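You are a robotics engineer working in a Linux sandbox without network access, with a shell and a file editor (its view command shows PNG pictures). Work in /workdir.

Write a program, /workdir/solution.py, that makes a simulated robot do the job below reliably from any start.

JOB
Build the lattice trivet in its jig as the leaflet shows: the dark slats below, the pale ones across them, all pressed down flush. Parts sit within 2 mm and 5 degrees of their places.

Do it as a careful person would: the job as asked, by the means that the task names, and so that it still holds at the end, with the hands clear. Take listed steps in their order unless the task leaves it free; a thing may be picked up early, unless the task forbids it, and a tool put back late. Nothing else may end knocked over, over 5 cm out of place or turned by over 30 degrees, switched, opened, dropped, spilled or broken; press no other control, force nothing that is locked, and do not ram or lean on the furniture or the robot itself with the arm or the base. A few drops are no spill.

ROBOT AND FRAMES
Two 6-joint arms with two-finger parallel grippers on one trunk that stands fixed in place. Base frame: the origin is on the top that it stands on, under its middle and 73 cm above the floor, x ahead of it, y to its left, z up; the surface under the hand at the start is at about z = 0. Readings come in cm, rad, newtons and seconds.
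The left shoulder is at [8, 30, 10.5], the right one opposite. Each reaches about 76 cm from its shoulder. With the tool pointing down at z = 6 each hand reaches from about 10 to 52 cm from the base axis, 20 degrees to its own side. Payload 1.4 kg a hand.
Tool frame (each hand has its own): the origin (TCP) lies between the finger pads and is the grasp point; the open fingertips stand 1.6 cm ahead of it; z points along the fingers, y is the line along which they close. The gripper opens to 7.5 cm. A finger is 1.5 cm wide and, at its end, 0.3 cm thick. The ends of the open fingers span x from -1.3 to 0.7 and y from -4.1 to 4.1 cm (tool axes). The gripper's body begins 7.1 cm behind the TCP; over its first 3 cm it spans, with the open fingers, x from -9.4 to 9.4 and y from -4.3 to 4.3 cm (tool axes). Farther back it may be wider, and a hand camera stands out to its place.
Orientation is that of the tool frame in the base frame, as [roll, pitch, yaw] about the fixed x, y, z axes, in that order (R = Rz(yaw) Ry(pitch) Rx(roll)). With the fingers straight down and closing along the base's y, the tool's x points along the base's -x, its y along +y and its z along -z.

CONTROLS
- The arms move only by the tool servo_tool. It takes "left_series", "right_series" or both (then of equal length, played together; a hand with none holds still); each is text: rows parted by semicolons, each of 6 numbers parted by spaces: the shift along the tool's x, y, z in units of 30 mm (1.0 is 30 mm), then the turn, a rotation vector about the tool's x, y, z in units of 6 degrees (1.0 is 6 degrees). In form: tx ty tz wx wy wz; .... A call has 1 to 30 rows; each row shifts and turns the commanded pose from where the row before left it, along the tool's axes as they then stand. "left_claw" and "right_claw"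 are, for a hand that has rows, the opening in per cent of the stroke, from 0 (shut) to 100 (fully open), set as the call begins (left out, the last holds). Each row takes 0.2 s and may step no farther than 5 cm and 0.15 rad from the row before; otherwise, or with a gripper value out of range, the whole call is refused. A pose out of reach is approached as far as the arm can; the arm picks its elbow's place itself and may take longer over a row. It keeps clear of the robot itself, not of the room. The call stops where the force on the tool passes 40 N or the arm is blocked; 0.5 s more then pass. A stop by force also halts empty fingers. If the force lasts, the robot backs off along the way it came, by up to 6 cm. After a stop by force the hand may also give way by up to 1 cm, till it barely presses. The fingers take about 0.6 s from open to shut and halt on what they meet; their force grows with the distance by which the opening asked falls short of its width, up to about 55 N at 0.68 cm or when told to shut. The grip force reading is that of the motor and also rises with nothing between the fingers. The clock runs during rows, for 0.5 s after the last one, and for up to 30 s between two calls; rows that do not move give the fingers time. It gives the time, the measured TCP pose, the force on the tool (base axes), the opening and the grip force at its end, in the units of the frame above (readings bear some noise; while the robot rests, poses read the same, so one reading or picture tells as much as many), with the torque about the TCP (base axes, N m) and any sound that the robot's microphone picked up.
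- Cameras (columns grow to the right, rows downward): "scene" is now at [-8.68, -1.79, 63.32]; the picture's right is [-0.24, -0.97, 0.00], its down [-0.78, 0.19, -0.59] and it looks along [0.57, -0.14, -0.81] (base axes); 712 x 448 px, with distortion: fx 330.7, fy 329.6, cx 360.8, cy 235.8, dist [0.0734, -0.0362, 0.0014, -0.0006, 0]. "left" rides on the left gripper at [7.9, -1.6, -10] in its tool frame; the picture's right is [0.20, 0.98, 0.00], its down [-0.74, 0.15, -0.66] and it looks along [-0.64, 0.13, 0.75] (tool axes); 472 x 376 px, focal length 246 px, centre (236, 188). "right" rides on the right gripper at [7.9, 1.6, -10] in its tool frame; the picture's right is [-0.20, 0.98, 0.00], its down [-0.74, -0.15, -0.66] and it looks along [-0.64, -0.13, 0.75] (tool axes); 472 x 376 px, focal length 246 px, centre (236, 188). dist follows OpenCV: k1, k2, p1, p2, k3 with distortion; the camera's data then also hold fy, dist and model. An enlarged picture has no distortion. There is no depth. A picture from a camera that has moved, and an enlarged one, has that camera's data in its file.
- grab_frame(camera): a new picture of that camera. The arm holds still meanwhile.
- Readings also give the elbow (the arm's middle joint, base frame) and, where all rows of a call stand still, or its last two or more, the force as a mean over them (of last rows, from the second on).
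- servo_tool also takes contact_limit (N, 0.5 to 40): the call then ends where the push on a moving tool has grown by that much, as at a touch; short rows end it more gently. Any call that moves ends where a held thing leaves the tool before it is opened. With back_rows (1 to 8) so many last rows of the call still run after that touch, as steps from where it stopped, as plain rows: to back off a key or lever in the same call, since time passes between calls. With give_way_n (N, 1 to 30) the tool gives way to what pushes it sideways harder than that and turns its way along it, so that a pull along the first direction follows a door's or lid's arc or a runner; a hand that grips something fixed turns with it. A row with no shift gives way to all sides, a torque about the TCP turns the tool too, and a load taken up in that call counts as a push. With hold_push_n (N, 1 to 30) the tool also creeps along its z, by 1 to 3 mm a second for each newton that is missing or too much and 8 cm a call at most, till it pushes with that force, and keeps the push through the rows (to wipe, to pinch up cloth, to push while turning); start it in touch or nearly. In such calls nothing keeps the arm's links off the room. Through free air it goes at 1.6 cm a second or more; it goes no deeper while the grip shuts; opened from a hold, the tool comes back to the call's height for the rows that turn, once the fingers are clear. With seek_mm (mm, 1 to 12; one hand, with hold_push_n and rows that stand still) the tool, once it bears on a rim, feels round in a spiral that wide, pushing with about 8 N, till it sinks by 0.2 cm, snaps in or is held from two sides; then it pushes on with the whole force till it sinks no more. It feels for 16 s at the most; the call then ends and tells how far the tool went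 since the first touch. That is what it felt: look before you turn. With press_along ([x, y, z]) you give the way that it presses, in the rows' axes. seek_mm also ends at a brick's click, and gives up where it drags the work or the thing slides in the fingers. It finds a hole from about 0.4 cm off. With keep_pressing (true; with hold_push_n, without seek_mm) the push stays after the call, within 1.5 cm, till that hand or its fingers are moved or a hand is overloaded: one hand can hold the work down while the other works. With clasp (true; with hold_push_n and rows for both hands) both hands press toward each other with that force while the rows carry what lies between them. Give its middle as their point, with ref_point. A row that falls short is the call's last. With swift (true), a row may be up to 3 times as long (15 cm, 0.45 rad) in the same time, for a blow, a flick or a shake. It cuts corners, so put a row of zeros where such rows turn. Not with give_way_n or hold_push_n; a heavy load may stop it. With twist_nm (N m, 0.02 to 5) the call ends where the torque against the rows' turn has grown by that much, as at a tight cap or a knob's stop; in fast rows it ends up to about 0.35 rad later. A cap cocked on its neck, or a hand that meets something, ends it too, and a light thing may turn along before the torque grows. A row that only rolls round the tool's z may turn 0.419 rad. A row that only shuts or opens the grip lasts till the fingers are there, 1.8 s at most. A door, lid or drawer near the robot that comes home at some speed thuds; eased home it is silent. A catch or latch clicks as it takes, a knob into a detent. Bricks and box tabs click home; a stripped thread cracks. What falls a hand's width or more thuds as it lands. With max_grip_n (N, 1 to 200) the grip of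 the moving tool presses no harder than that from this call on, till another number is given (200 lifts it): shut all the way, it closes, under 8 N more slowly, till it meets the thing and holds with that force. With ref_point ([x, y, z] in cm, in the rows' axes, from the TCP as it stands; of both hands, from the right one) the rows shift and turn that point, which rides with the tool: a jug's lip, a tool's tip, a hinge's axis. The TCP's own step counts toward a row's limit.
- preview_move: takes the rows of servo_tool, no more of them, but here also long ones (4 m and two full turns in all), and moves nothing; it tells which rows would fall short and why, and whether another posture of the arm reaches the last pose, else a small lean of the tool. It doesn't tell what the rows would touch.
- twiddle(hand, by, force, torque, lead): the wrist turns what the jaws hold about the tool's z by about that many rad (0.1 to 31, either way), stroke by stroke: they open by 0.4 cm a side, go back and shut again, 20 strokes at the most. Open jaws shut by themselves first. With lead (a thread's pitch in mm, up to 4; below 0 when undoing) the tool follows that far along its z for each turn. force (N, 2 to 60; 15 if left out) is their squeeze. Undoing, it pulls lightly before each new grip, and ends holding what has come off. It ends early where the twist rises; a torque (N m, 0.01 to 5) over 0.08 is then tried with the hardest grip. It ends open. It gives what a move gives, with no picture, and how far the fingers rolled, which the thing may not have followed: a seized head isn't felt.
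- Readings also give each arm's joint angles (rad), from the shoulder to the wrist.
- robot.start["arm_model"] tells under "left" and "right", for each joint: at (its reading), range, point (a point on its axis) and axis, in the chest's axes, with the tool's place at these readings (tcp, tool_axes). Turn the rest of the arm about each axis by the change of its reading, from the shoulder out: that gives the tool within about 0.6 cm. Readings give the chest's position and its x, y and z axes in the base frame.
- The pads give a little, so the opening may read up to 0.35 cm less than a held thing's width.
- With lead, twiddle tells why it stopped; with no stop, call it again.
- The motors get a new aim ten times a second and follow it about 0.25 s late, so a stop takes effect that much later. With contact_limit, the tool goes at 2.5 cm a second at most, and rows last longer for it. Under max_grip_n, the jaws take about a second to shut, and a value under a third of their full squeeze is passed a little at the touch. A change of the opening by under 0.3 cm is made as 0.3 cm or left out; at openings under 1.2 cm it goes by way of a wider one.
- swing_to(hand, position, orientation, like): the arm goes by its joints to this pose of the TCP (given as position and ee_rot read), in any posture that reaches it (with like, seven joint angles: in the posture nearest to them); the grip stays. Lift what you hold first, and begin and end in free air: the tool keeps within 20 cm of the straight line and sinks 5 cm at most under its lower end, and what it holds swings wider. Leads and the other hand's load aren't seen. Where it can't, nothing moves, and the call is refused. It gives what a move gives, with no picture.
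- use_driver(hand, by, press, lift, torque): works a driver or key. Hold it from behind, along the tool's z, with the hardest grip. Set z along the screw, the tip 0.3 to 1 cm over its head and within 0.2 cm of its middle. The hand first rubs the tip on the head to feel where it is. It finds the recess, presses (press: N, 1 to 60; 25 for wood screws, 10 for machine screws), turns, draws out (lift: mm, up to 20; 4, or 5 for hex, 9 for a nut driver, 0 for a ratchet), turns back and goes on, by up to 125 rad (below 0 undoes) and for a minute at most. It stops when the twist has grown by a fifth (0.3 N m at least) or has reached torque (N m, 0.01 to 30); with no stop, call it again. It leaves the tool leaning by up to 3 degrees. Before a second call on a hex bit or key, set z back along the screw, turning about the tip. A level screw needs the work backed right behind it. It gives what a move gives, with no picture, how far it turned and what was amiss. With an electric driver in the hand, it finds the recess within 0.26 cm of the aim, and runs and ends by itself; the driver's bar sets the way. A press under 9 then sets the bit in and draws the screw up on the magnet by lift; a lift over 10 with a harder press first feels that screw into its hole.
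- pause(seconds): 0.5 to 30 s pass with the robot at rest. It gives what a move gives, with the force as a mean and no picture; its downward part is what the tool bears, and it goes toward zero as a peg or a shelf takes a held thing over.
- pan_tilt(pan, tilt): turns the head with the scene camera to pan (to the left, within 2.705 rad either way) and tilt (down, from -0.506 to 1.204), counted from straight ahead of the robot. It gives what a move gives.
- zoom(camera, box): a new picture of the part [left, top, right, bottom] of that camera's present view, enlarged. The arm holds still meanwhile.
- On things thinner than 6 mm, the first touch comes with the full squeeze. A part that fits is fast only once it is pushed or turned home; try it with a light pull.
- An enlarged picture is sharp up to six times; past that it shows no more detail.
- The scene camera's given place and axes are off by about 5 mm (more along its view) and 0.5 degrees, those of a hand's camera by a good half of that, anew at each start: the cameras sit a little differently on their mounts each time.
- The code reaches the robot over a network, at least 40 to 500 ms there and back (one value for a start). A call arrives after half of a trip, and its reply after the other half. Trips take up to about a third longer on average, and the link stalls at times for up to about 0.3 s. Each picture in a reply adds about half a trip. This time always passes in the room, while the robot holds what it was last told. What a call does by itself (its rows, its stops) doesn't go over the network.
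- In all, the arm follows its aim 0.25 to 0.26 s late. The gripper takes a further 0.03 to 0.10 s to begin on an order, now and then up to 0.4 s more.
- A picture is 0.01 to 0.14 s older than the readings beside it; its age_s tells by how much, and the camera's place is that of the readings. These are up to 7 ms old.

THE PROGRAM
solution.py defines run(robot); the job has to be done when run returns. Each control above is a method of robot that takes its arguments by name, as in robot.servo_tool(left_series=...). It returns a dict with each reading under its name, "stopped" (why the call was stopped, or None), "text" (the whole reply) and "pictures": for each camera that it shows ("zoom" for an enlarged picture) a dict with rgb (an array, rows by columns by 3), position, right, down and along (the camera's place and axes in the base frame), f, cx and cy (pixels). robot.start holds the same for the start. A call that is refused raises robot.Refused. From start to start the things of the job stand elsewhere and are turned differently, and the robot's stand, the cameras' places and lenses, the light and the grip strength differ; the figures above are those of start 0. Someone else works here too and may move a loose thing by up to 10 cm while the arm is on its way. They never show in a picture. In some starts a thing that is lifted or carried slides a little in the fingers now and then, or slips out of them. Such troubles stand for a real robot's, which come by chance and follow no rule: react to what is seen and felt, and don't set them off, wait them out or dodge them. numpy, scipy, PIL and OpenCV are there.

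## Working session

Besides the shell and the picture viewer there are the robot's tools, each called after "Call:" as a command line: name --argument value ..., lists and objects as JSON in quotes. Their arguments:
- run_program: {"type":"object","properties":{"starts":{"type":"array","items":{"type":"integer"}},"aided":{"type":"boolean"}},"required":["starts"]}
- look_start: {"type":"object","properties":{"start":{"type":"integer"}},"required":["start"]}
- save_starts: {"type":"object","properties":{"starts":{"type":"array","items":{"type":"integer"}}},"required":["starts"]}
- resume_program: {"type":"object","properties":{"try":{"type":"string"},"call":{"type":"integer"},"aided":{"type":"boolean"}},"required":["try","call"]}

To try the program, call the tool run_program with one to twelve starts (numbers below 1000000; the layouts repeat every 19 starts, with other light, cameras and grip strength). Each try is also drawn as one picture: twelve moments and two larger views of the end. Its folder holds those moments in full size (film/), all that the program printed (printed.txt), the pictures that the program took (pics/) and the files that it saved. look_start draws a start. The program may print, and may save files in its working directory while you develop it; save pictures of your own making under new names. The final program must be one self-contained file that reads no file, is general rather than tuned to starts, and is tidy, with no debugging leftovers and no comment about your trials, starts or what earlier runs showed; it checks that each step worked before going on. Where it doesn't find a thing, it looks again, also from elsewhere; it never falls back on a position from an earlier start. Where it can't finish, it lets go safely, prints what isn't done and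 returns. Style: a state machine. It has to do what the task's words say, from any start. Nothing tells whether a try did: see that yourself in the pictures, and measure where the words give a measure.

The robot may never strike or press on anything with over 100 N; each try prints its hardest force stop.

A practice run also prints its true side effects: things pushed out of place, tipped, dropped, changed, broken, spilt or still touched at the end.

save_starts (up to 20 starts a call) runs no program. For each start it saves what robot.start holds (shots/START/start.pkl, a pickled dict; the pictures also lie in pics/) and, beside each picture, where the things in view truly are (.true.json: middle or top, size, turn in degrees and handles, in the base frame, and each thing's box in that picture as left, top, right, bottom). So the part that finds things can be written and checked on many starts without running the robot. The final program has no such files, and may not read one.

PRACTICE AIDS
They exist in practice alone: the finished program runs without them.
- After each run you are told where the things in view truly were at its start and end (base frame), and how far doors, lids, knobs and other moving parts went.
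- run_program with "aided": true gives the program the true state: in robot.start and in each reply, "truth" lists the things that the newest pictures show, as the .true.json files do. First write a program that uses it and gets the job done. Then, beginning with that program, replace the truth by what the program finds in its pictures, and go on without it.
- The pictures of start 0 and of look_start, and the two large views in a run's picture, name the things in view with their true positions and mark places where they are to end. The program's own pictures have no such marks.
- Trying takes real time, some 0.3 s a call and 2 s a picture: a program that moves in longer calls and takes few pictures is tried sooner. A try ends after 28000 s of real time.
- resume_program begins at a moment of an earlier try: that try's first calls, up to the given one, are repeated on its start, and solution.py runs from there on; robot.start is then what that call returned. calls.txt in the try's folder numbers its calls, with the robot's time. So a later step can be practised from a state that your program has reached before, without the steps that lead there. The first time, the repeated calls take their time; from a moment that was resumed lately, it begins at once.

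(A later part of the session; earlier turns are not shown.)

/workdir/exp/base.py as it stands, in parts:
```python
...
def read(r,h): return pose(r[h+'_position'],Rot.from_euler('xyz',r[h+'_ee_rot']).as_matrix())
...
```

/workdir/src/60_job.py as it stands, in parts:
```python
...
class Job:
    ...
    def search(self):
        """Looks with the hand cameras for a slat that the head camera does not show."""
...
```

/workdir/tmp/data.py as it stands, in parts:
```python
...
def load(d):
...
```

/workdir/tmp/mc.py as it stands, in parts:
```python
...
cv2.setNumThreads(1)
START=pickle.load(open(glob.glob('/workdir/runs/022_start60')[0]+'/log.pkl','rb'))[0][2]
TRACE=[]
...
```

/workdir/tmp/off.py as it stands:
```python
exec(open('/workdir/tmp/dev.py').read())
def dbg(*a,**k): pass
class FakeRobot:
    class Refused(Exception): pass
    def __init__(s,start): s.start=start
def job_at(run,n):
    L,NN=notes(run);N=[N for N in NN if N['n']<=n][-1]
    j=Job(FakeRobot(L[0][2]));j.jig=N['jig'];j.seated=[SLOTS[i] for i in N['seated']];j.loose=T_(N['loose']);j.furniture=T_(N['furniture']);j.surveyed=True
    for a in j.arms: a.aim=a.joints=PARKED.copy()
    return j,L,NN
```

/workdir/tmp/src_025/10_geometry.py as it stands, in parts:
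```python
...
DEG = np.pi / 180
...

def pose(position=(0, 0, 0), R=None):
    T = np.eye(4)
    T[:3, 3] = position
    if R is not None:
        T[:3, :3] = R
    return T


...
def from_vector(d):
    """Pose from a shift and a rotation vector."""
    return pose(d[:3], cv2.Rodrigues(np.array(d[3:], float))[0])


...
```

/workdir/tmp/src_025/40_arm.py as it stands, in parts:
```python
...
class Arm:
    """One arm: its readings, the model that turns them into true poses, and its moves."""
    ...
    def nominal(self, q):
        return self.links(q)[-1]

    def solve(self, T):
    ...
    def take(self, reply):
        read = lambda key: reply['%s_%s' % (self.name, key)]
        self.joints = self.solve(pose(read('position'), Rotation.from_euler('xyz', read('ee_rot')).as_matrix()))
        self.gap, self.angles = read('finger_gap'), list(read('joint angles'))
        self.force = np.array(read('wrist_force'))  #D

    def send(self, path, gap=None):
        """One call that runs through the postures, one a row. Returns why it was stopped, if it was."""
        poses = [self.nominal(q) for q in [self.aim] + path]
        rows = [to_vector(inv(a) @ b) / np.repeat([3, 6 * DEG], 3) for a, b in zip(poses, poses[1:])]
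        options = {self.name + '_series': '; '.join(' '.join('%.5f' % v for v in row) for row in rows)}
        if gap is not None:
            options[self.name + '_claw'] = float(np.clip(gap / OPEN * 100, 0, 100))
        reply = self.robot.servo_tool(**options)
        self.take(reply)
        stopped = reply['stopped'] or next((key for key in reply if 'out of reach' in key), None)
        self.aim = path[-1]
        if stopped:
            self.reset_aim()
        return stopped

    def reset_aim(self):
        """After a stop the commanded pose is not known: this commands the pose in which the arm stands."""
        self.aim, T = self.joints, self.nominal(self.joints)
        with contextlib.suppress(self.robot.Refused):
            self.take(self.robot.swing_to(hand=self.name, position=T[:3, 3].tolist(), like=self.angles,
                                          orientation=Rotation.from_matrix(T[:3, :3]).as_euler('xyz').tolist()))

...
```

```bash
cd /workdir; ls runs | tail -50; cat tmp/s.sh; cat tmp/att.py; cat tmp/seatstat.py; cat tmp/seatrep.py
```

```text
020_start50
021_start42
021_start51
021_start52
021_start53
021_start54
021_start55
021_start56
021_start69
022_start57
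022_start58
022_start59
022_start60
022_start61
022_start62
022_start64
022_start72
023_start63
023_start65
023_start66
023_start67
023_start68
023_start70
023_start77
023_start91
024_start100
024_start101
024_start102
024_start103
024_start104
024_start105
024_start106
024_start107
024_start108
024_start109
025_start110
025_start111
025_start112
025_start113
025_start114
025_start115
025_start116
025_start117
025_start118
025_start119
025_start120
025_start121
026_start110
026_start113
026_start64
#!/bin/bash
# s.sh run from to : compact seat log
awk -v a=${2:-0} -v b=${3:-99999} '$1>=a && $1<=b' /workdir/runs/$1/debug.txt | grep -E "${4:-ERR|settled|plunged|pressed|verify |plan |TROUBLE|REPLY}" | grep -v "> " | sed -E 's/ lead \[[^]]*\]//; s/ +/ /g; s/\[ /[/g' | cut -c1-150
import sys,re,glob,numpy as np
np.set_printoptions(precision=2,suppress=True,linewidth=200)
def vec(s): return np.array([float(x) for x in re.search(r'\[([^\]]*)\]',s).group(1).split()])
for d in sum((sorted(glob.glob('/workdir/runs/'+a+'*')) for a in sys.argv[1:]),[]):
    print(d.split('/')[-1]);line='';pl=None;wait=False
    for l in open(d+'/debug.txt'):
        w=l.split()
        if len(w)<2: continue
        if w[1]=='plan':
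            if line: print(line)
            z=vec(l[l.index(']',l.index('grip'))+1:]);g=vec(l[l.index('grip'):])
            line='%4s %s %s %s a%s g%+.1f z(%+.2f)'%(w[0],w[2][0],w[3][0],w[4][0],w[7],g[0],z[0])
        elif w[1]=='plunged': pl=vec(l);wait=True
        elif w[1]=='ERR' and wait:
            e=vec(l);wait=False
            line+=' |%+.2f %+.2f>%+.2f %+.2f z%.2f'%(pl[0],pl[[1,4]].mean(),e[0],e[[1,4]].mean(),e[[2,5]].mean())
        elif w[1]=='verify':
            try: e=vec(l);line+=' V%s %s %+.2f z%.2f,%.2f'%(w[2],w[4],e[0],e[2],e[5])
            except Exception: line+=' V?'
        elif w[1]=='TROUBLE': line+=' T:'+' '.join(w[2:])[-45:]
        elif w[1]=='>' and w[2] in('hand_over','lay_down','push','make_room','search'): line+=' '+w[2]
    print(line)
exec(open('/workdir/tmp/off.py').read())
from multiprocessing import Pool
CAP=[]
sf=simplest_fit
def simplest_fit(*g): CAP[:]=g; return sf(*g)
def truth_z(L,n,kind,place,jig):
    for m in range(n,max(n-8,0),-1):
        tr=L[m][2].get('truth') or []
        J=[x for x in tr if x['name']=='trivet jig'];c=[x for x in tr if KIND.get(x['name']) is kind]
        if J and c:
            p=place[:3,3]-jig[:3,3]+np.array(J[0]['centre'])*[1,1,0]+[0,0,JIG_TOP]
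            x=min(c,key=lambda x:np.linalg.norm(x['centre']-p))
            if np.linalg.norm(x['centre']-p)<2.5: return np.array(x['centre'])-p
def one(d):
    try: L,NN=notes(d)
    except Exception: return []
    out=[];last=None
    for N in NN:
        if N['tag'].startswith('jig q'): last=N
        if N['tag']=='survey' and N['seated']:
            v=view_of(L,N);jig=N['jig'];seated=[SLOTS[i] for i in N['seated']]
            v.hidden[:]=v.rgb.sum(2)==0
            todo=[(s,without(seated,s)) for s in seated if s.kind.look==seated[-1].kind.look];cam='head'
        elif N['tag']=='verify':
            v=view_of(L,N);t=T_(N['things'])[0];seated=[SLOTS[i] for i in N['seated']]
            s0=T_(last['things'])[-1];cam='hand'
            s=min((s for s in SLOTS if s.kind is s0.shape),key=lambda s:np.linalg.norm((N['jig']@s.pose)[:3,3]-s0.pose[:3,3]))
            jig=[t for t in T_(last['things']) if t.shape is JIG][0].pose;todo=[(s,seated)]
        else: continue
        for s,rest in todo:
            f=fit_slot(v,s,jig,assembly(rest,jig))
            tz=truth_z(L,N['n'],s.kind,N['jig']@s.pose,N['jig'])
            out.append((d[-11:],N['n'],cam,SLOTS.index(s),tz,is_seated(f,s,jig,FLUSH_BY_HEAD if cam=='head' else FLUSH_BY_HAND),[[(g.quality,g.count,end_offsets(s.kind,g.pose,jig@s.pose)) for g in G] for G in CAP]))
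    return out
if __name__=='__main__':
    R=sum(Pool(2).map(one,sorted(glob.glob('/workdir/runs/019*')+glob.glob('/workdir/runs/02[0-3]*'))),[])
    pickle.dump(R,open('/workdir/tmp/seat.pkl','wb'));print(len(R))
import pickle,numpy as np
np.set_printoptions(precision=2,suppress=True,linewidth=200)
R=pickle.load(open('/workdir/tmp/seat.pkl','rb'))
for cam in('head','hand'):
  for dark in(1,0):
    r=[x for x in R if x[2]==cam and (x[3]<4)==dark and x[4] is not None]
    g=[x for x in r if x[4][2]<.06];z=np.array([x[6][0][0][2][:,2] for x in g])
    print(cam,'dark' if dark else 'pale',len(g),'of',len(r),'min end',np.percentile(z.min(1),[0,1,5,50]),'max end',np.percentile(z.max(1),[50,95,99,100]),'false alarms',sum(not x[5] for x in g))
    m=[max((f[0] for f in x[6][1]),default=0)-x[6][0][0][0] for x in g];print('   raised minus seated quality',np.percentile(m,[50,90,99,100]))
    for x in r:
        if (x[4][2]>=.06)or not x[5]: print('    ',x[:4],x[4],x[5],[('%.2f'%f[0],f[2][:,[0,2]].ravel()) for G in x[6] for f in G][:3])
```

```bash
cd /workdir; cat > tmp/plg.py <<'EOF'
import sys,re,glob,numpy as np
np.set_printoptions(precision=2,suppress=True,linewidth=200)
def vec(s): return np.array([float(x) for x in re.search(r'\[([^\]]*)\]',s).group(1).split()])
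rows=[]
for d in sum((sorted(glob.glob('/workdir/runs/'+a+'*')) for a in sys.argv[1:]),[]):
    try: f=open(d+'/debug.txt')
    except Exception: continue
    cur=None;ns=0
    for l in f:
        w=l.split()
        if len(w)<2: continue
        if w[1]=='plan': hand,size,col=w[2],w[3],w[4]
        elif w[1]=='settled': cur=dict(d=d.split('/')[-1],n=w[0],hand=hand,size=size,col=col,s=vec(l),p=[],ns=ns)
        elif w[1]=='plunged' and cur: cur['pl']=vec(l)
        elif w[1]=='pressed' and cur: cur['p'].append(vec(l))
        elif w[1]=='ERR' and cur and 'pl' in cur: cur['e']=vec(l);rows.append(cur);cur=None
        elif w[1]=='verify':
            try: ns=int(w[2])
            except Exception: pass
z=lambda v:v[[2,5]].mean()
P=[r for r in rows if r['col']=='pale']
print(len(rows),len(P))
for name,sel in (('first',[r for r in P if r['ns']<4]),('later',[r for r in P if r['ns']>=4])):
    ok=[r for r in sel if z(r['e'])<.84];bad=[r for r in sel if z(r['e'])>=.84]
    print(name,len(ok),len(bad))
    print(' ok plunged z',np.percentile([z(r['pl']) for r in ok],[0,5,25,50,75,90,95,100]))
    print(' ok drift',np.percentile([abs(r['pl'][0]-r['s'][0]) for r in ok],[0,25,50,75,90,95,100]))
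    if name=='first':
      for r in sorted(sel,key=lambda r:-z(r['pl'])):
        print('  ',r['d'],r['n'],r['hand'][0],'set %+.2f %+.2f z%.2f'%(r['s'][0],r['s'][[1,4]].mean(),z(r['s'])),'pl %+.2f %+.2f z%.2f'%(r['pl'][0],r['pl'][[1,4]].mean(),z(r['pl'])),' '.join('| %+.2f z%.2f'%(p[0],z(p)) for p in r['p']),'cam %+.2f %+.2f z%.2f,%.2f'%(r['e'][0],r['e'][[1,4]].mean(),r['e'][2],r['e'][5]))
EOF
python3 tmp/plg.py 019 020 021 022 023 026
```

```text
398 211
first 39 1
 ok plunged z [0.43 0.49 0.69 0.8  0.94 0.97 1.02 1.08]
 ok drift [0.   0.02 0.04 0.07 0.13 0.18 0.25]
   020_start50 251 r set -0.00 +0.03 z1.48 pl +0.06 +0.06 z1.13 | +0.04 z1.07 | +0.08 z1.03 cam -0.01 -0.01 z1.19,1.10
   020_start46 199 r set -0.02 +0.02 z1.56 pl +0.06 +0.03 z1.08 | -0.03 z0.33 | -0.07 z-0.11 cam -0.12 -0.06 z0.09,-0.06
   020_start41 210 r set -0.02 +0.00 z1.46 pl -0.00 -0.03 z1.02 | -0.07 z0.33 | -0.16 z-0.11 cam -0.09 -0.07 z0.08,0.00
   023_start63 177 r set -0.09 +0.03 z1.32 pl -0.03 -0.01 z1.02 | -0.04 z0.99 | -0.18 z0.03 cam -0.19 -0.05 z0.18,-0.09
   019_start2 227 r set +0.01 +0.04 z1.47 pl +0.03 +0.08 z0.97 | +0.21 z0.12 | +0.29 z-0.17 cam +0.13 +0.08 z0.02,0.04
   026_start110 168 l set -0.04 +0.00 z1.40 pl +0.16 +0.06 z0.97 | +0.18 z0.67 | +0.20 z0.20 cam +0.04 +0.01 z0.20,0.49
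   021_start51 249 r set +0.09 -0.04 z1.32 pl +0.08 +0.01 z0.96 | +0.12 z-0.03 | +0.10 z-0.18 cam +0.10 +0.08 z-0.04,0.02
   020_start49 174 r set +0.04 -0.01 z1.48 pl -0.03 +0.07 z0.96 | +0.09 z0.23 | +0.11 z-0.16 cam +0.12 +0.06 z-0.05,0.06
   022_start57 235 r set -0.06 -0.03 z1.28 pl -0.05 +0.01 z0.95 | -0.04 z0.40 | -0.02 z-0.09 cam -0.10 -0.08 z0.03,-0.03
   023_start68 167 r set +0.09 -0.06 z1.44 pl +0.06 -0.03 z0.95 | +0.08 z0.11 | +0.09 z-0.13 cam +0.14 +0.00 z-0.03,0.08
   019_start0 213 r set -0.01 -0.03 z1.38 pl -0.03 +0.06 z0.94 | +0.00 z0.34 | +0.03 z-0.12 cam -0.11 -0.04 z0.09,-0.01
   020_start43 185 r set -0.02 +0.02 z1.52 pl -0.01 -0.04 z0.94 | -0.10 z0.22 | -0.16 z-0.10 cam -0.14 -0.07 z0.11,-0.05
   022_start60 169 r set -0.03 -0.04 z1.48 pl -0.00 -0.06 z0.94 | -0.08 z0.45 | -0.20 z-0.12 cam -0.08 -0.08 z-0.00,-0.11
   022_start64 182 l set +0.08 -0.01 z1.42 pl -0.05 -0.03 z0.92 | -0.16 z0.74 | -0.17 z0.29 cam -0.08 -0.04 z0.57,0.20
   021_start53 216 l set -0.07 -0.02 z1.48 pl -0.07 -0.03 z0.89 | -0.01 z0.14 | +0.09 z0.00 cam -0.00 -0.01 z0.07,0.27
   019_start9 207 r set +0.04 +0.01 z1.38 pl +0.03 +0.03 z0.89 | +0.12 z0.36 | +0.14 z-0.08 cam +0.15 +0.06 z0.04,0.19
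   022_start61 163 r set +0.05 +0.04 z1.45 pl +0.05 +0.01 z0.86 | +0.08 z0.08 | +0.06 z-0.18 cam +0.13 +0.07 z-0.01,0.02
   021_start54 196 r set -0.01 -0.01 z1.42 pl -0.00 -0.01 z0.85 | +0.01 z0.58 | +0.00 z0.08 cam -0.07 +0.04 z0.09,0.15
   021_start69 241 r set +0.03 +0.04 z1.48 pl +0.17 +0.04 z0.84 | +0.21 z0.24 | +0.22 z0.03 cam +0.11 -0.06 z0.10,0.12
   022_start59 221 r set +0.12 +0.01 z1.42 pl -0.01 +0.03 z0.83 | -0.00 z0.26 | +0.07 z-0.15 cam +0.09 +0.03 z0.04,0.10
   022_start62 217 r set -0.06 +0.03 z1.44 pl -0.01 -0.02 z0.80 | -0.09 z-0.04 | -0.10 z-0.19 cam -0.12 -0.04 z0.02,-0.08
   021_start55 187 r set -0.00 -0.03 z1.42 pl -0.13 +0.05 z0.80 | -0.17 z0.01 | -0.20 z-0.34 cam -0.15 -0.07 z0.05,-0.03
   021_start52 162 r set +0.03 -0.04 z1.42 pl +0.00 -0.03 z0.79 | +0.17 z0.17 | +0.22 z-0.24 cam +0.11 +0.08 z-0.10,-0.00
   023_start67 172 r set -0.07 +0.01 z1.64 pl -0.12 +0.00 z0.77 | -0.11 z0.04 | -0.11 z-0.10 cam -0.12 -0.07 z0.03,0.10
   022_start72 177 l set -0.01 +0.01 z1.36 pl -0.04 +0.04 z0.77 | -0.05 z0.04 | -0.05 z-0.32 cam +0.16 +0.02 z-0.20,-0.11
   026_start113 214 l set -0.03 +0.01 z1.51 pl +0.22 -0.07 z0.77 | +0.21 z0.72 | +0.13 z0.56 cam +0.08 +0.06 z0.43,0.50
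   020_start50 262 r set +0.04 -0.01 z1.65 pl +0.03 -0.01 z0.76 | +0.15 z0.01 | +0.20 z-0.08 cam +0.07 +0.01 z0.00,0.07
   023_start70 185 r set -0.01 +0.01 z1.58 pl -0.05 +0.00 z0.74 | -0.10 z-0.13 | -0.06 z-0.32 cam -0.07 -0.07 z-0.00,-0.16
   026_start64 167 l set +0.08 -0.01 z1.29 pl -0.10 -0.03 z0.72 | -0.11 z0.28 | -0.09 z-0.24 cam -0.08 -0.01 z-0.05,-0.26
   021_start56 184 l set -0.00 +0.00 z1.38 pl -0.00 +0.01 z0.69 | -0.03 z0.28 | -0.08 z-0.07 cam +0.01 +0.08 z0.10,-0.05
   023_start65 199 r set -0.06 +0.03 z1.46 pl -0.02 +0.01 z0.69 | -0.12 z-0.03 | -0.21 z-0.20 cam -0.11 -0.06 z0.13,-0.22
   021_start42 180 r set +0.01 -0.01 z1.31 pl +0.06 -0.01 z0.66 | +0.12 z0.28 | +0.15 z-0.08 cam +0.12 +0.06 z0.02,0.17
   020_start45 169 l set -0.03 -0.04 z1.40 pl -0.05 +0.04 z0.65 | -0.02 z0.07 | -0.01 z0.01 cam -0.03 -0.06 z0.14,0.08
   020_start48 177 r set -0.01 -0.01 z1.48 pl +0.03 -0.03 z0.64 | -0.06 z0.04 | -0.12 z-0.10 cam -0.09 -0.06 z0.10,0.01
   020_start44 280 r set +0.04 +0.00 z1.46 pl -0.01 -0.01 z0.59 | -0.04 z0.00 | -0.03 z-0.09 cam -0.05 +0.00 z0.05,-0.06
   023_start77 199 r set +0.07 +0.01 z1.38 pl +0.10 +0.04 z0.58 | +0.18 z0.11 | +0.17 z-0.01 cam +0.14 +0.08 z0.16,0.11
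   026_start110 310 l set +0.06 -0.03 z1.54 pl +0.02 +0.05 z0.57 | -0.07 z-0.06 | -0.18 z-0.18 cam -0.05 +0.01 z-0.03,-0.14
   019_start1 229 r set -0.02 -0.04 z1.54 pl +0.01 +0.01 z0.49 | +0.09 z-0.07 | +0.13 z-0.21 cam +0.11 +0.07 z-0.04,0.05
   023_start91 206 l set +0.05 -0.02 z1.65 pl +0.01 -0.04 z0.48 | +0.05 z-0.10 | +0.04 z-0.21 cam +0.01 +0.01 z-0.00,-0.13
   023_start66 190 r set +0.03 +0.03 z1.56 pl +0.10 +0.03 z0.43 | +0.15 z-0.07 | +0.16 z-0.19 cam +0.08 +0.05 z0.05,-0.02
later 154 17
 ok plunged z [0.28 0.45 0.63 0.82 0.95 1.01 1.03 1.19]
 ok drift [0.   0.02 0.04 0.06 0.09 0.1  0.18]
```

```bash
cd /workdir; cat build.sh; cat src/90_rec.py
```

```text
#!/bin/bash
cd /workdir
if [ "$1" = final ]; then cat src/[0-8]*.py | grep -v '  #D$' > solution.py; else cat src/*.py $1 > solution.py; fi
python -m py_compile solution.py && wc -l solution.py

import pickle, time
np.set_printoptions(precision=2,suppress=True,linewidth=250)
class Rec:
    def __init__(s,robot): s.r=robot;s.log=[('start',{},robot.start)];s.Refused=robot.Refused;s.start=robot.start;s.n=0;s.notes=[];s.out=open('debug.txt','w');s.t0=time.time()
    def __getattr__(s,n):
        def f(**k):
            r=getattr(s.r,n)(**k); s.n+=1; s.log.append((n,k,r))
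            if r.get('stopped') or any('reach' in x or 'sound' in x or 'hear' in x for x in r): print(s.n,'REPLY',[l for l in r['text'].split('\n') if not l.startswith(('left_','right_','chest','head'))],file=s.out)
            return r
        return f
    def save(s): pickle.dump(s.log,open('log.pkl','wb'));pickle.dump(s.notes,open('notes.pkl','wb'));s.out.close()
def vd(A,B):
    d=to_vector(inv(A)@B); d[3:]/=DEG; return d
NAMES={JIG:'JIG',BOARD:'BOARD',LEAFLET:'LEAFLET',LONG_DARK:'LONG_DARK',SHORT_DARK:'SHORT_DARK',LONG_PALE:'LONG_PALE',SHORT_PALE:'SHORT_PALE'}
def dbg(job,*a,view=None,things=None):
    R=job.robot
    if a[0]=='>': a=a+('t %.0f cpu %.0f'%(time.time()-R.t0,time.process_time()),)
    print(R.n,*[str(x).replace('array','') for x in a],file=R.out,flush=True)
    if view is not None:
        things=[t for t in things or [] if t.pose is not None]
        R.notes.append(dict(n=R.n,tag=a[0],camera=view.camera,hidden=np.packbits(view.hidden),things=[(NAMES.get(t.shape),t.pose) for t in things],jig=job.jig,seated=[SLOTS.index(s) for s in job.seated],
            loose=[(NAMES[t.shape],t.pose) for t in job.loose],furniture=[(NAMES[t.shape],t.pose) for t in job.furniture],tools=[x.tool for x in job.arms],loads=[x.load and x.load.pose for x in job.arms]))
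```

```bash
cd /workdir; awk '$1>=205 && $1<=222' runs/026_start113/debug.txt | cut -c1-230; echo; awk '$1>=160 && $1<=175' runs/026_start110/debug.txt | cut -c1-230; python3 tmp/att.py 026_start113
```

```text
206 held q 0.57/32 [-0.04  0.03  0.02 -0.07  0.02 -0.3 ]
206 > deliver t 412 cpu 56
206 > seat t 412 cpu 56
208 held q 0.51/32 [-0.01  0.01  0.01  0.02  0.01 -0.01]
208 jig q 0.73/555 [ 0.02 -0.07  0.01 -0.33  0.23  0.14]
208    ERR [-0.13 -0.02  4.66 -0.13 -0.08  4.47] lead [-0.07 -0.09  0.25 -0.43 -0.03 -0.03] F [-0.4 -1.1 -0.4]
210 held q 0.51/32 [-0.    0.    0.01 -0.    0.01  0.04]
210 jig q 0.72/518 [ 0.01 -0.02  0.   -0.34  0.18  0.17]
210    ERR [0.02 0.01 2.54 0.02 0.03 2.51] lead [-0.02 -0.15  0.11 -0.33  0.08 -0.05] F [ 0.4 -1.   0.5]
214    settled [-0.03 -0.01  1.47 -0.03  0.03  1.55]
215    plunged [ 0.22 -0.08  0.64  0.22 -0.06  0.89] [ 0.8 -0.5  2.1]
216    pressed [ 0.21 -0.07  0.61  0.21 -0.05  0.83] [ 0.9 -0.5  3.3]
217    pressed [ 0.13 -0.05  0.5   0.13 -0.08  0.63] [-0.8  0.6  5.9]
218 held q 0.60/32 [-0.08 -0.    0.01  0.02  0.02  0.13]
218 jig q 0.70/460 [-0.11  0.01  0.11 -0.52  0.27  0.16]
218    ERR [0.08 0.05 0.43 0.08 0.06 0.5 ] lead [0.01 1.49 1.42 0.08 0.34 0.14] F [-0.8  0.6  5.9]
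221 > verify t 444 cpu 58

160 held q 0.60/34 [-0.12  0.01  0.07 -0.09  0.02  0.01]
160 jig q 0.64/588 [ 0.06 -0.03  0.02  0.23  0.06 -0.13]
160    ERR [-0.05  0.06  4.37 -0.05  0.18  4.26] lead [ 0.03 -0.6   0.27 -0.12  0.08 -0.25] F [ 0.8 -1.4  0.4]
162 held q 0.61/34 [-0.02 -0.    0.05 -0.05  0.02  0.04]
162 jig q 0.63/529 [ 0.14  0.04 -0.    0.18  0.11 -0.3 ]
162    ERR [-0.09  0.07  2.59 -0.09  0.14  2.55] lead [-0.04 -0.71  0.2   0.02 -0.08 -0.34] F [ 2.4 -0.3  0.3]
168    settled [-0.04 -0.    1.38 -0.04  0.    1.42]
169    plunged [0.16 0.07 0.89 0.16 0.04 1.05] [0.5 0.2 2. ]
170    pressed [ 0.18 -0.07  0.58  0.18 -0.1   0.76] [0.5 0.3 2.1]
171    pressed [ 0.2  -0.19  0.06  0.2  -0.19  0.34] [-0.4  0.9  5.5]
172 held q 0.67/35 [-0.07  0.01  0.03 -0.02 -0.01  0.17]
172 jig q 0.59/450 [ 0.34  0.13 -0.12  0.16 -0.19 -0.32]
172    ERR [ 0.04 -0.02  0.2   0.04  0.04  0.49] lead [0.13 2.04 0.76 1.89 0.09 0.15] F [-0.4  0.9  5.5]
175 > verify t 349 cpu 56
026_start113
  46 l l d a0 g-2.5 z(-0.09) |-0.08 +0.17>-0.05 +0.14 z0.61 |-0.14 +0.01>-0.06 -0.06 z0.14 V1 0.59 +0.01 z-0.02,-0.28
  83 l l d a0 g+2.5 z(-0.05) |+0.00 -0.01>+0.03 +0.05 z0.10 V0 0.60 +0.01 z0.01,-0.14
 108 l s d a0 g+2.5 z(-0.05) |-0.01 -0.05>+0.13 -0.05 z0.59 |+0.17 -0.11>+0.17 -0.09 z0.58 |-0.12 -0.12>-0.15 -0.14 z0.58 |+0.07 +0.10>-0.03 +0.05 z0.12 V3 0.63 +0.00 z-0.02,-0.16
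 162 l s d a0 g-2.5 z(+0.05) |-0.03 +0.01>+0.05 -0.02 z0.03 V2 0.64 +0.01 z-0.02,-0.13
 196 l l p a0 g-4.5 z(+0.05) |+0.22 -0.07>+0.08 +0.06 z0.46 V4 0.82 +0.35 z1.21,0.84 T:the long pale slat does not sit flush T:a short dark slat does not sit in its place
 233 l l p a0 g+4.5 z(-0.29) lay_down
 258 l s d a1 g+5.5 z(-0.09) T:t close on the short dark slat as they should
 276 l l p a0 g-4.5 z(+0.17) |-0.05 -0.04>-0.04 -0.01 z-0.09 V4 0.80 +0.00 z-0.05,-0.13
 311 r l p a0 g-4.5 z(+0.05) |-0.07 +0.00>-0.02 -0.07 z-0.09 V5 0.83 +0.01 z-0.04,-0.00
 338 r l p a0 g+0.5 z(+0.21) lay_down
 352 l l p a0 g-4.5 z(+0.05) lay_down
 370 l l p a0 g-4.3 z(+0.05) |+0.00 -0.01>-0.07 +0.03 z-0.15 V6 0.80 +0.01 z-0.02,-0.12
 398 r s p a0 g+0.5 z(-0.05) |+0.05 -0.11>-0.01 +0.06 z-0.05 V7 0.74 +0.01 z0.02,0.03
 422 r s p a0 g-0.5 z(+0.05) lay_down
 436 l s p a0 g-0.5 z(+0.05) |-0.12 -0.05>-0.11 +0.01 z0.94 |-0.02 +0.01>+0.01 +0.00 z-0.14 V8 0.77 +0.00 z-0.08,-0.10
```

```bash
cd /workdir; cat tmp/off.py | head -30; cat > tmp/drift.py <<'EOF'
exec(open('/workdir/tmp/off.py').read())
import re
from multiprocessing import Pool
def one(d):
    try: L=pickle.load(open(d+'/log.pkl','rb'))
    except Exception: return []
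    class R: start=L[0][2]
    arms={n:Arm(R,n) for n in('left','right')}
    T={n:a.nominal(a.joints) for n,a in arms.items()}
    S=[None]*len(L)
    for i,(name,k,r) in enumerate(L):
        for n,a in arms.items():
            if name=='servo_tool' and n+'_series' in k:
                for row in k[n+'_series'].split(';'):
                    T[n]=T[n]@from_vector(np.array(row.split(),float)*np.repeat([3,6*DEG],3))
                a.take(r);S[i]=(n,a.solve(T[n]),a.joints)
            if name=='swing_to' and k['hand']==n:
                T[n]=pose(k['position'],Rotation.from_euler('xyz',k['orientation']).as_matrix())
    out=[];errs=[]
    for l in open(d+'/debug.txt'):
        w=l.split()
        if len(w)<2: continue
        if w[1]=='plan': col=w[4]
        if w[1]=='ERR': errs.append(int(w[0]))
        if w[1]=='plunged':
            n=int(w[0])
            out.append(dict(d=d[-12:],n=n,col=col,look=errs[-1],prev=errs[-2],S={i:S[i] for i in range(errs[-2]-2,n+3) if S[i]}))
    return out
if __name__=='__main__':
    R=sum(Pool(2).map(one,sorted(glob.glob('/workdir/runs/019*')+glob.glob('/workdir/runs/02[0-36]*'))),[])
    pickle.dump(R,open('/workdir/tmp/drift.pkl','wb'));print(len(R))
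EOF
time python3 tmp/drift.py
```

```text
exec(open('/workdir/tmp/dev.py').read())
def dbg(*a,**k): pass
class FakeRobot:
    class Refused(Exception): pass
    def __init__(s,start): s.start=start
def job_at(run,n):
    L,NN=notes(run);N=[N for N in NN if N['n']<=n][-1]
    j=Job(FakeRobot(L[0][2]));j.jig=N['jig'];j.seated=[SLOTS[i] for i in N['seated']];j.loose=T_(N['loose']);j.furniture=T_(N['furniture']);j.surveyed=True
    for a in j.arms: a.aim=a.joints=PARKED.copy()
    return j,L,NN
398
real	0m3.675s
user	0m2.901s
sys	0m2.996s
```

```bash
cd /workdir; cat > tmp/drift2.py <<'EOF'
exec(open('/workdir/tmp/off.py').read())
R=pickle.load(open('/workdir/tmp/drift.pkl','rb'))
np.set_printoptions(precision=2,suppress=True,linewidth=200)
for r in R:
    if (r['d'][-8:],r['n']) in (('start113',215),('start110',169),('_start64',183),('_start69',242)):
        print(r['d'],r['n'],r['prev'],r['look'])
        p=None
        for i,(n,a,q) in r['S'].items():
            if p: print('  ',i,'daim',(a-p[0])/DEG,'dq',(q-p[1])/DEG,'lead',(a-q)/DEG)
            p=a,q
EOF
python3 tmp/drift2.py
```

```text
/021_start69 242 233 235
   234 daim [-0.17 -2.43  8.21 -7.45 -1.59 -0.48] dq [-0.05 -2.25  8.17 -7.35 -1.41 -0.62] lead [ 0.1  -0.84  1.03 -0.85 -0.12 -0.09]
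   236 daim [-0.22 -0.31  0.4  -0.37 -0.15  0.12] dq [-0.27 -0.26  0.35 -0.35 -0.45 -0.01] lead [ 0.14 -0.89  1.08 -0.88  0.17  0.05]
   237 daim [ 0.04 -0.05  0.06 -0.03  0.3   0.13] dq [-0.02 -0.08  0.2  -0.11 -0.   -0.02] lead [ 0.2  -0.85  0.94 -0.8   0.47  0.19]
   238 daim [ 0.06  0.04 -0.14  0.08  0.3   0.15] dq [ 0.06  0.08 -0.53  0.45  0.27  0.24] lead [ 0.2  -0.9   1.33 -1.17  0.5   0.1 ]
   239 daim [ 0.01  0.05  2.86 -2.93  0.03 -0.08] dq [ 0.06 -0.16  3.02 -3.25  0.15  0.07] lead [ 0.15 -0.69  1.17 -0.84  0.37 -0.05]
   240 daim [-0.05  0.21 -0.17  0.32 -0.13 -0.15] dq [-0.06 -0.01  0.03  0.03 -0.04 -0.07] lead [ 0.15 -0.47  0.97 -0.55  0.29 -0.13]
   241 daim [ 0.    0.22 -0.2   0.29 -0.09 -0.08] dq [ 0.04 -0.01  0.1  -0.1   0.    0.04] lead [ 0.11 -0.24  0.67 -0.16  0.2  -0.25]
   242 daim [-0.03  0.39  1.5  -1.57 -0.09 -0.12] dq [-0.13  0.09  1.3  -1.2   0.01 -0.16] lead [ 0.22  0.06  0.87 -0.53  0.1  -0.21]
   243 daim [-0.22  1.04 -0.15  0.49 -0.16  0.18] dq [-0.17  0.81  0.05 -0.15 -0.33  0.11] lead [ 0.17  0.29  0.66  0.12  0.27 -0.13]
   244 daim [-0.17  2.19  0.92 -0.37 -0.34  0.04] dq [-0.06  0.43 -0.18  0.24 -0.22 -0.08] lead [ 0.06  2.05  1.77 -0.49  0.15 -0.01]
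/022_start64 183 171 173
   172 daim [-0.15  0.79  3.54 -4.56 -0.23 -0.24] dq [-0.04  0.6   3.29 -4.33  0.12  0.06] lead [-0.31  0.55 -0.19 -0.29 -0.38 -0.41]
   174 daim [-0.1   0.11  0.46 -0.39 -0.25 -0.34] dq [-0.04  0.11  0.85 -0.74 -0.24 -0.51] lead [-0.37  0.55 -0.58  0.06 -0.39 -0.24]
   175 daim [-0.06 -0.   -0.39  0.35 -0.01  0.17] dq [-0.16 -0.    0.04  0.05 -0.13  0.06] lead [-0.28  0.55 -1.01  0.36 -0.27 -0.12]
   176 daim [ 0.1  -0.   -0.43  0.3   0.12  0.11] dq [-0.    0.03 -0.56  0.29 -0.06 -0.09] lead [-0.17  0.52 -0.87  0.37 -0.1   0.08]
   177 daim [ 0.1  -0.03  0.13  0.01  0.18  0.2 ] dq [0.15 0.04 0.02 0.01 0.09 0.14] lead [-0.22  0.44 -0.76  0.36 -0.02  0.15]
   178 daim [-0.05 -0.08  0.11 -0.    0.08  0.07] dq [-0.04 -0.01 -0.02  0.07 -0.05  0.23] lead [-0.23  0.37 -0.63  0.29  0.12 -0.02]
   179 daim [ 0.01  0.37  2.3  -2.69  0.14 -0.15] dq [-0.19  0.09  1.94 -2.31 -0.   -0.04] lead [-0.03  0.65 -0.27 -0.09  0.27 -0.13]
   180 daim [ 0.2   0.28  0.37 -0.38  0.14 -0.11] dq [ 0.26  0.14  0.68 -0.58  0.16 -0.05] lead [-0.09  0.8  -0.58  0.11  0.25 -0.19]
   181 daim [-0.06  0.14 -0.32  0.2  -0.02 -0.06] dq [-0.04  0.13 -0.02 -0.01  0.06 -0.05] lead [-0.11  0.81 -0.88  0.32  0.17 -0.2 ]
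   182 daim [-0.02  0.01 -0.29  0.21 -0.08 -0.01] dq [-0.05 -0.01 -0.2   0.12 -0.08 -0.04] lead [-0.08  0.83 -0.97  0.41  0.17 -0.17]
   183 daim [ 0.04  0.45  1.54 -1.96 -0.    0.04] dq [ 0.05  0.36  0.82 -1.31 -0.11 -0.04] lead [-0.09  0.93 -0.25 -0.25  0.28 -0.08]
   184 daim [ 0.09 -0.12  0.97  0.43 -0.47  0.1 ] dq [ 0.06 -0.42  0.98 -1.2  -0.29  0.14] lead [-0.07  1.22 -0.25  1.38  0.1  -0.12]
   185 daim [ 0.06  0.59  1.9  -0.82 -0.48  0.17] dq [ 0.05  0.01  1.11 -1.24 -0.23  0.01] lead [-0.05  1.8   0.54  1.79 -0.15  0.04]
026_start110 169 160 162
   159 daim [ -2.3   -3.36  10.52  -6.76  -1.32 -13.65] dq [ -2.68  -3.32  10.31  -6.21  -1.57 -13.89] lead [ 0.03 -0.6   0.27 -0.12  0.08 -0.25]
   161 daim [ 0.12 -0.59  4.71 -4.81 -0.09 -0.28] dq [ 0.2  -0.48  4.78 -4.95  0.06 -0.19] lead [-0.04 -0.71  0.2   0.02 -0.08 -0.34]
   163 daim [ 0.06 -0.28  0.32 -0.14 -0.1  -0.17] dq [-0.16 -0.31  0.37 -0.1  -0.13 -0.31] lead [ 0.18 -0.68  0.14 -0.02 -0.05 -0.2 ]
   164 daim [ 0.22  0.03 -0.06 -0.04  0.03  0.14] dq [ 0.2  -0.07  0.11 -0.09  0.02 -0.02] lead [ 0.2  -0.58 -0.02  0.04 -0.04 -0.04]
   165 daim [ 0.02  0.1  -0.17  0.06  0.01  0.16] dq [ 0.17  0.03 -0.07  0.    0.02  0.17] lead [ 0.06 -0.52 -0.13  0.09 -0.05 -0.06]
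   166 daim [-0.15  0.06 -0.1   0.06 -0.01 -0.01] dq [-0.11 -0.12  0.07 -0.1  -0.06  0.04] lead [ 0.02 -0.34 -0.3   0.25 -0.   -0.1 ]
   167 daim [-0.02  0.53  2.02 -2.39  0.05 -0.03] dq [-0.08  0.07  1.96 -2.34 -0.01 -0.02] lead [ 0.09  0.12 -0.25  0.2   0.06 -0.12]
   168 daim [ 0.06  0.46  0.05 -0.05  0.06 -0.01] dq [ 0.01  0.54  0.08 -0.1  -0.08 -0.03] lead [ 0.14  0.05 -0.28  0.25  0.2  -0.1 ]
   169 daim [ 0.06  0.27  1.6  -1.93  0.14  0.03] dq [ 0.13  0.11  0.9  -1.38 -0.29  0.05] lead [ 0.07  0.21  0.42 -0.3   0.63 -0.12]
   170 daim [-0.07  0.76  0.35  0.77 -0.8   0.18] dq [-0.03  0.4   0.17 -0.02 -0.28 -0.01] lead [0.03 0.57 0.6  0.49 0.11 0.08]
   171 daim [-0.03  1.61  1.12  0.44 -0.45  0.04] dq [-0.13  0.14  0.96 -0.95 -0.43 -0.02] lead [0.13 2.04 0.76 1.89 0.09 0.14]
026_start113 215 208 210
   209 daim [-0.25  0.14  4.38 -5.19 -0.2  -0.05] dq [-0.3   0.2   4.51 -5.29 -0.31 -0.03] lead [-0.02 -0.15  0.11 -0.33  0.08 -0.05]
   211 daim [ 0.17 -0.28  0.13  0.06  0.16  0.08] dq [ 0.14 -0.03 -0.02  0.02  0.17 -0.03] lead [ 0.01 -0.4   0.26 -0.29  0.07  0.06]
   212 daim [ 0.03 -0.25  0.14  0.04 -0.01  0.11] dq [ 0.05 -0.09  0.05  0.06  0.1  -0.07] lead [-0.01 -0.56  0.35 -0.32 -0.05  0.24]
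   213 daim [-0.01  0.31  2.27 -2.66 -0.11  0.19] dq [-0.1  -0.    2.19 -2.35 -0.26  0.01] lead [ 0.09 -0.25  0.43 -0.63  0.1   0.43]
   214 daim [ 0.1   0.31  0.08 -0.31  0.15  0.19] dq [ 0.02  0.06  0.21 -0.49  0.08  0.24] lead [ 0.17 -0.    0.31 -0.45  0.17  0.37]
   215 daim [ 0.08  0.69  1.5  -1.89  0.07 -0.05] dq [ 0.12  0.39  1.37 -2.32  0.11  0.05] lead [ 0.13  0.3   0.44 -0.02  0.12  0.28]
   216 daim [-0.13  0.44  0.27  0.04 -0.01 -0.29] dq [-0.03  0.11 -0.02  0.02 -0.03 -0.02] lead [ 0.03  0.63  0.73 -0.    0.14  0.01]
   217 daim [-0.03  1.03  0.86  0.02  0.12 -0.04] dq [-0.01  0.18  0.17 -0.07 -0.08 -0.17] lead [0.01 1.49 1.42 0.08 0.34 0.14]
```

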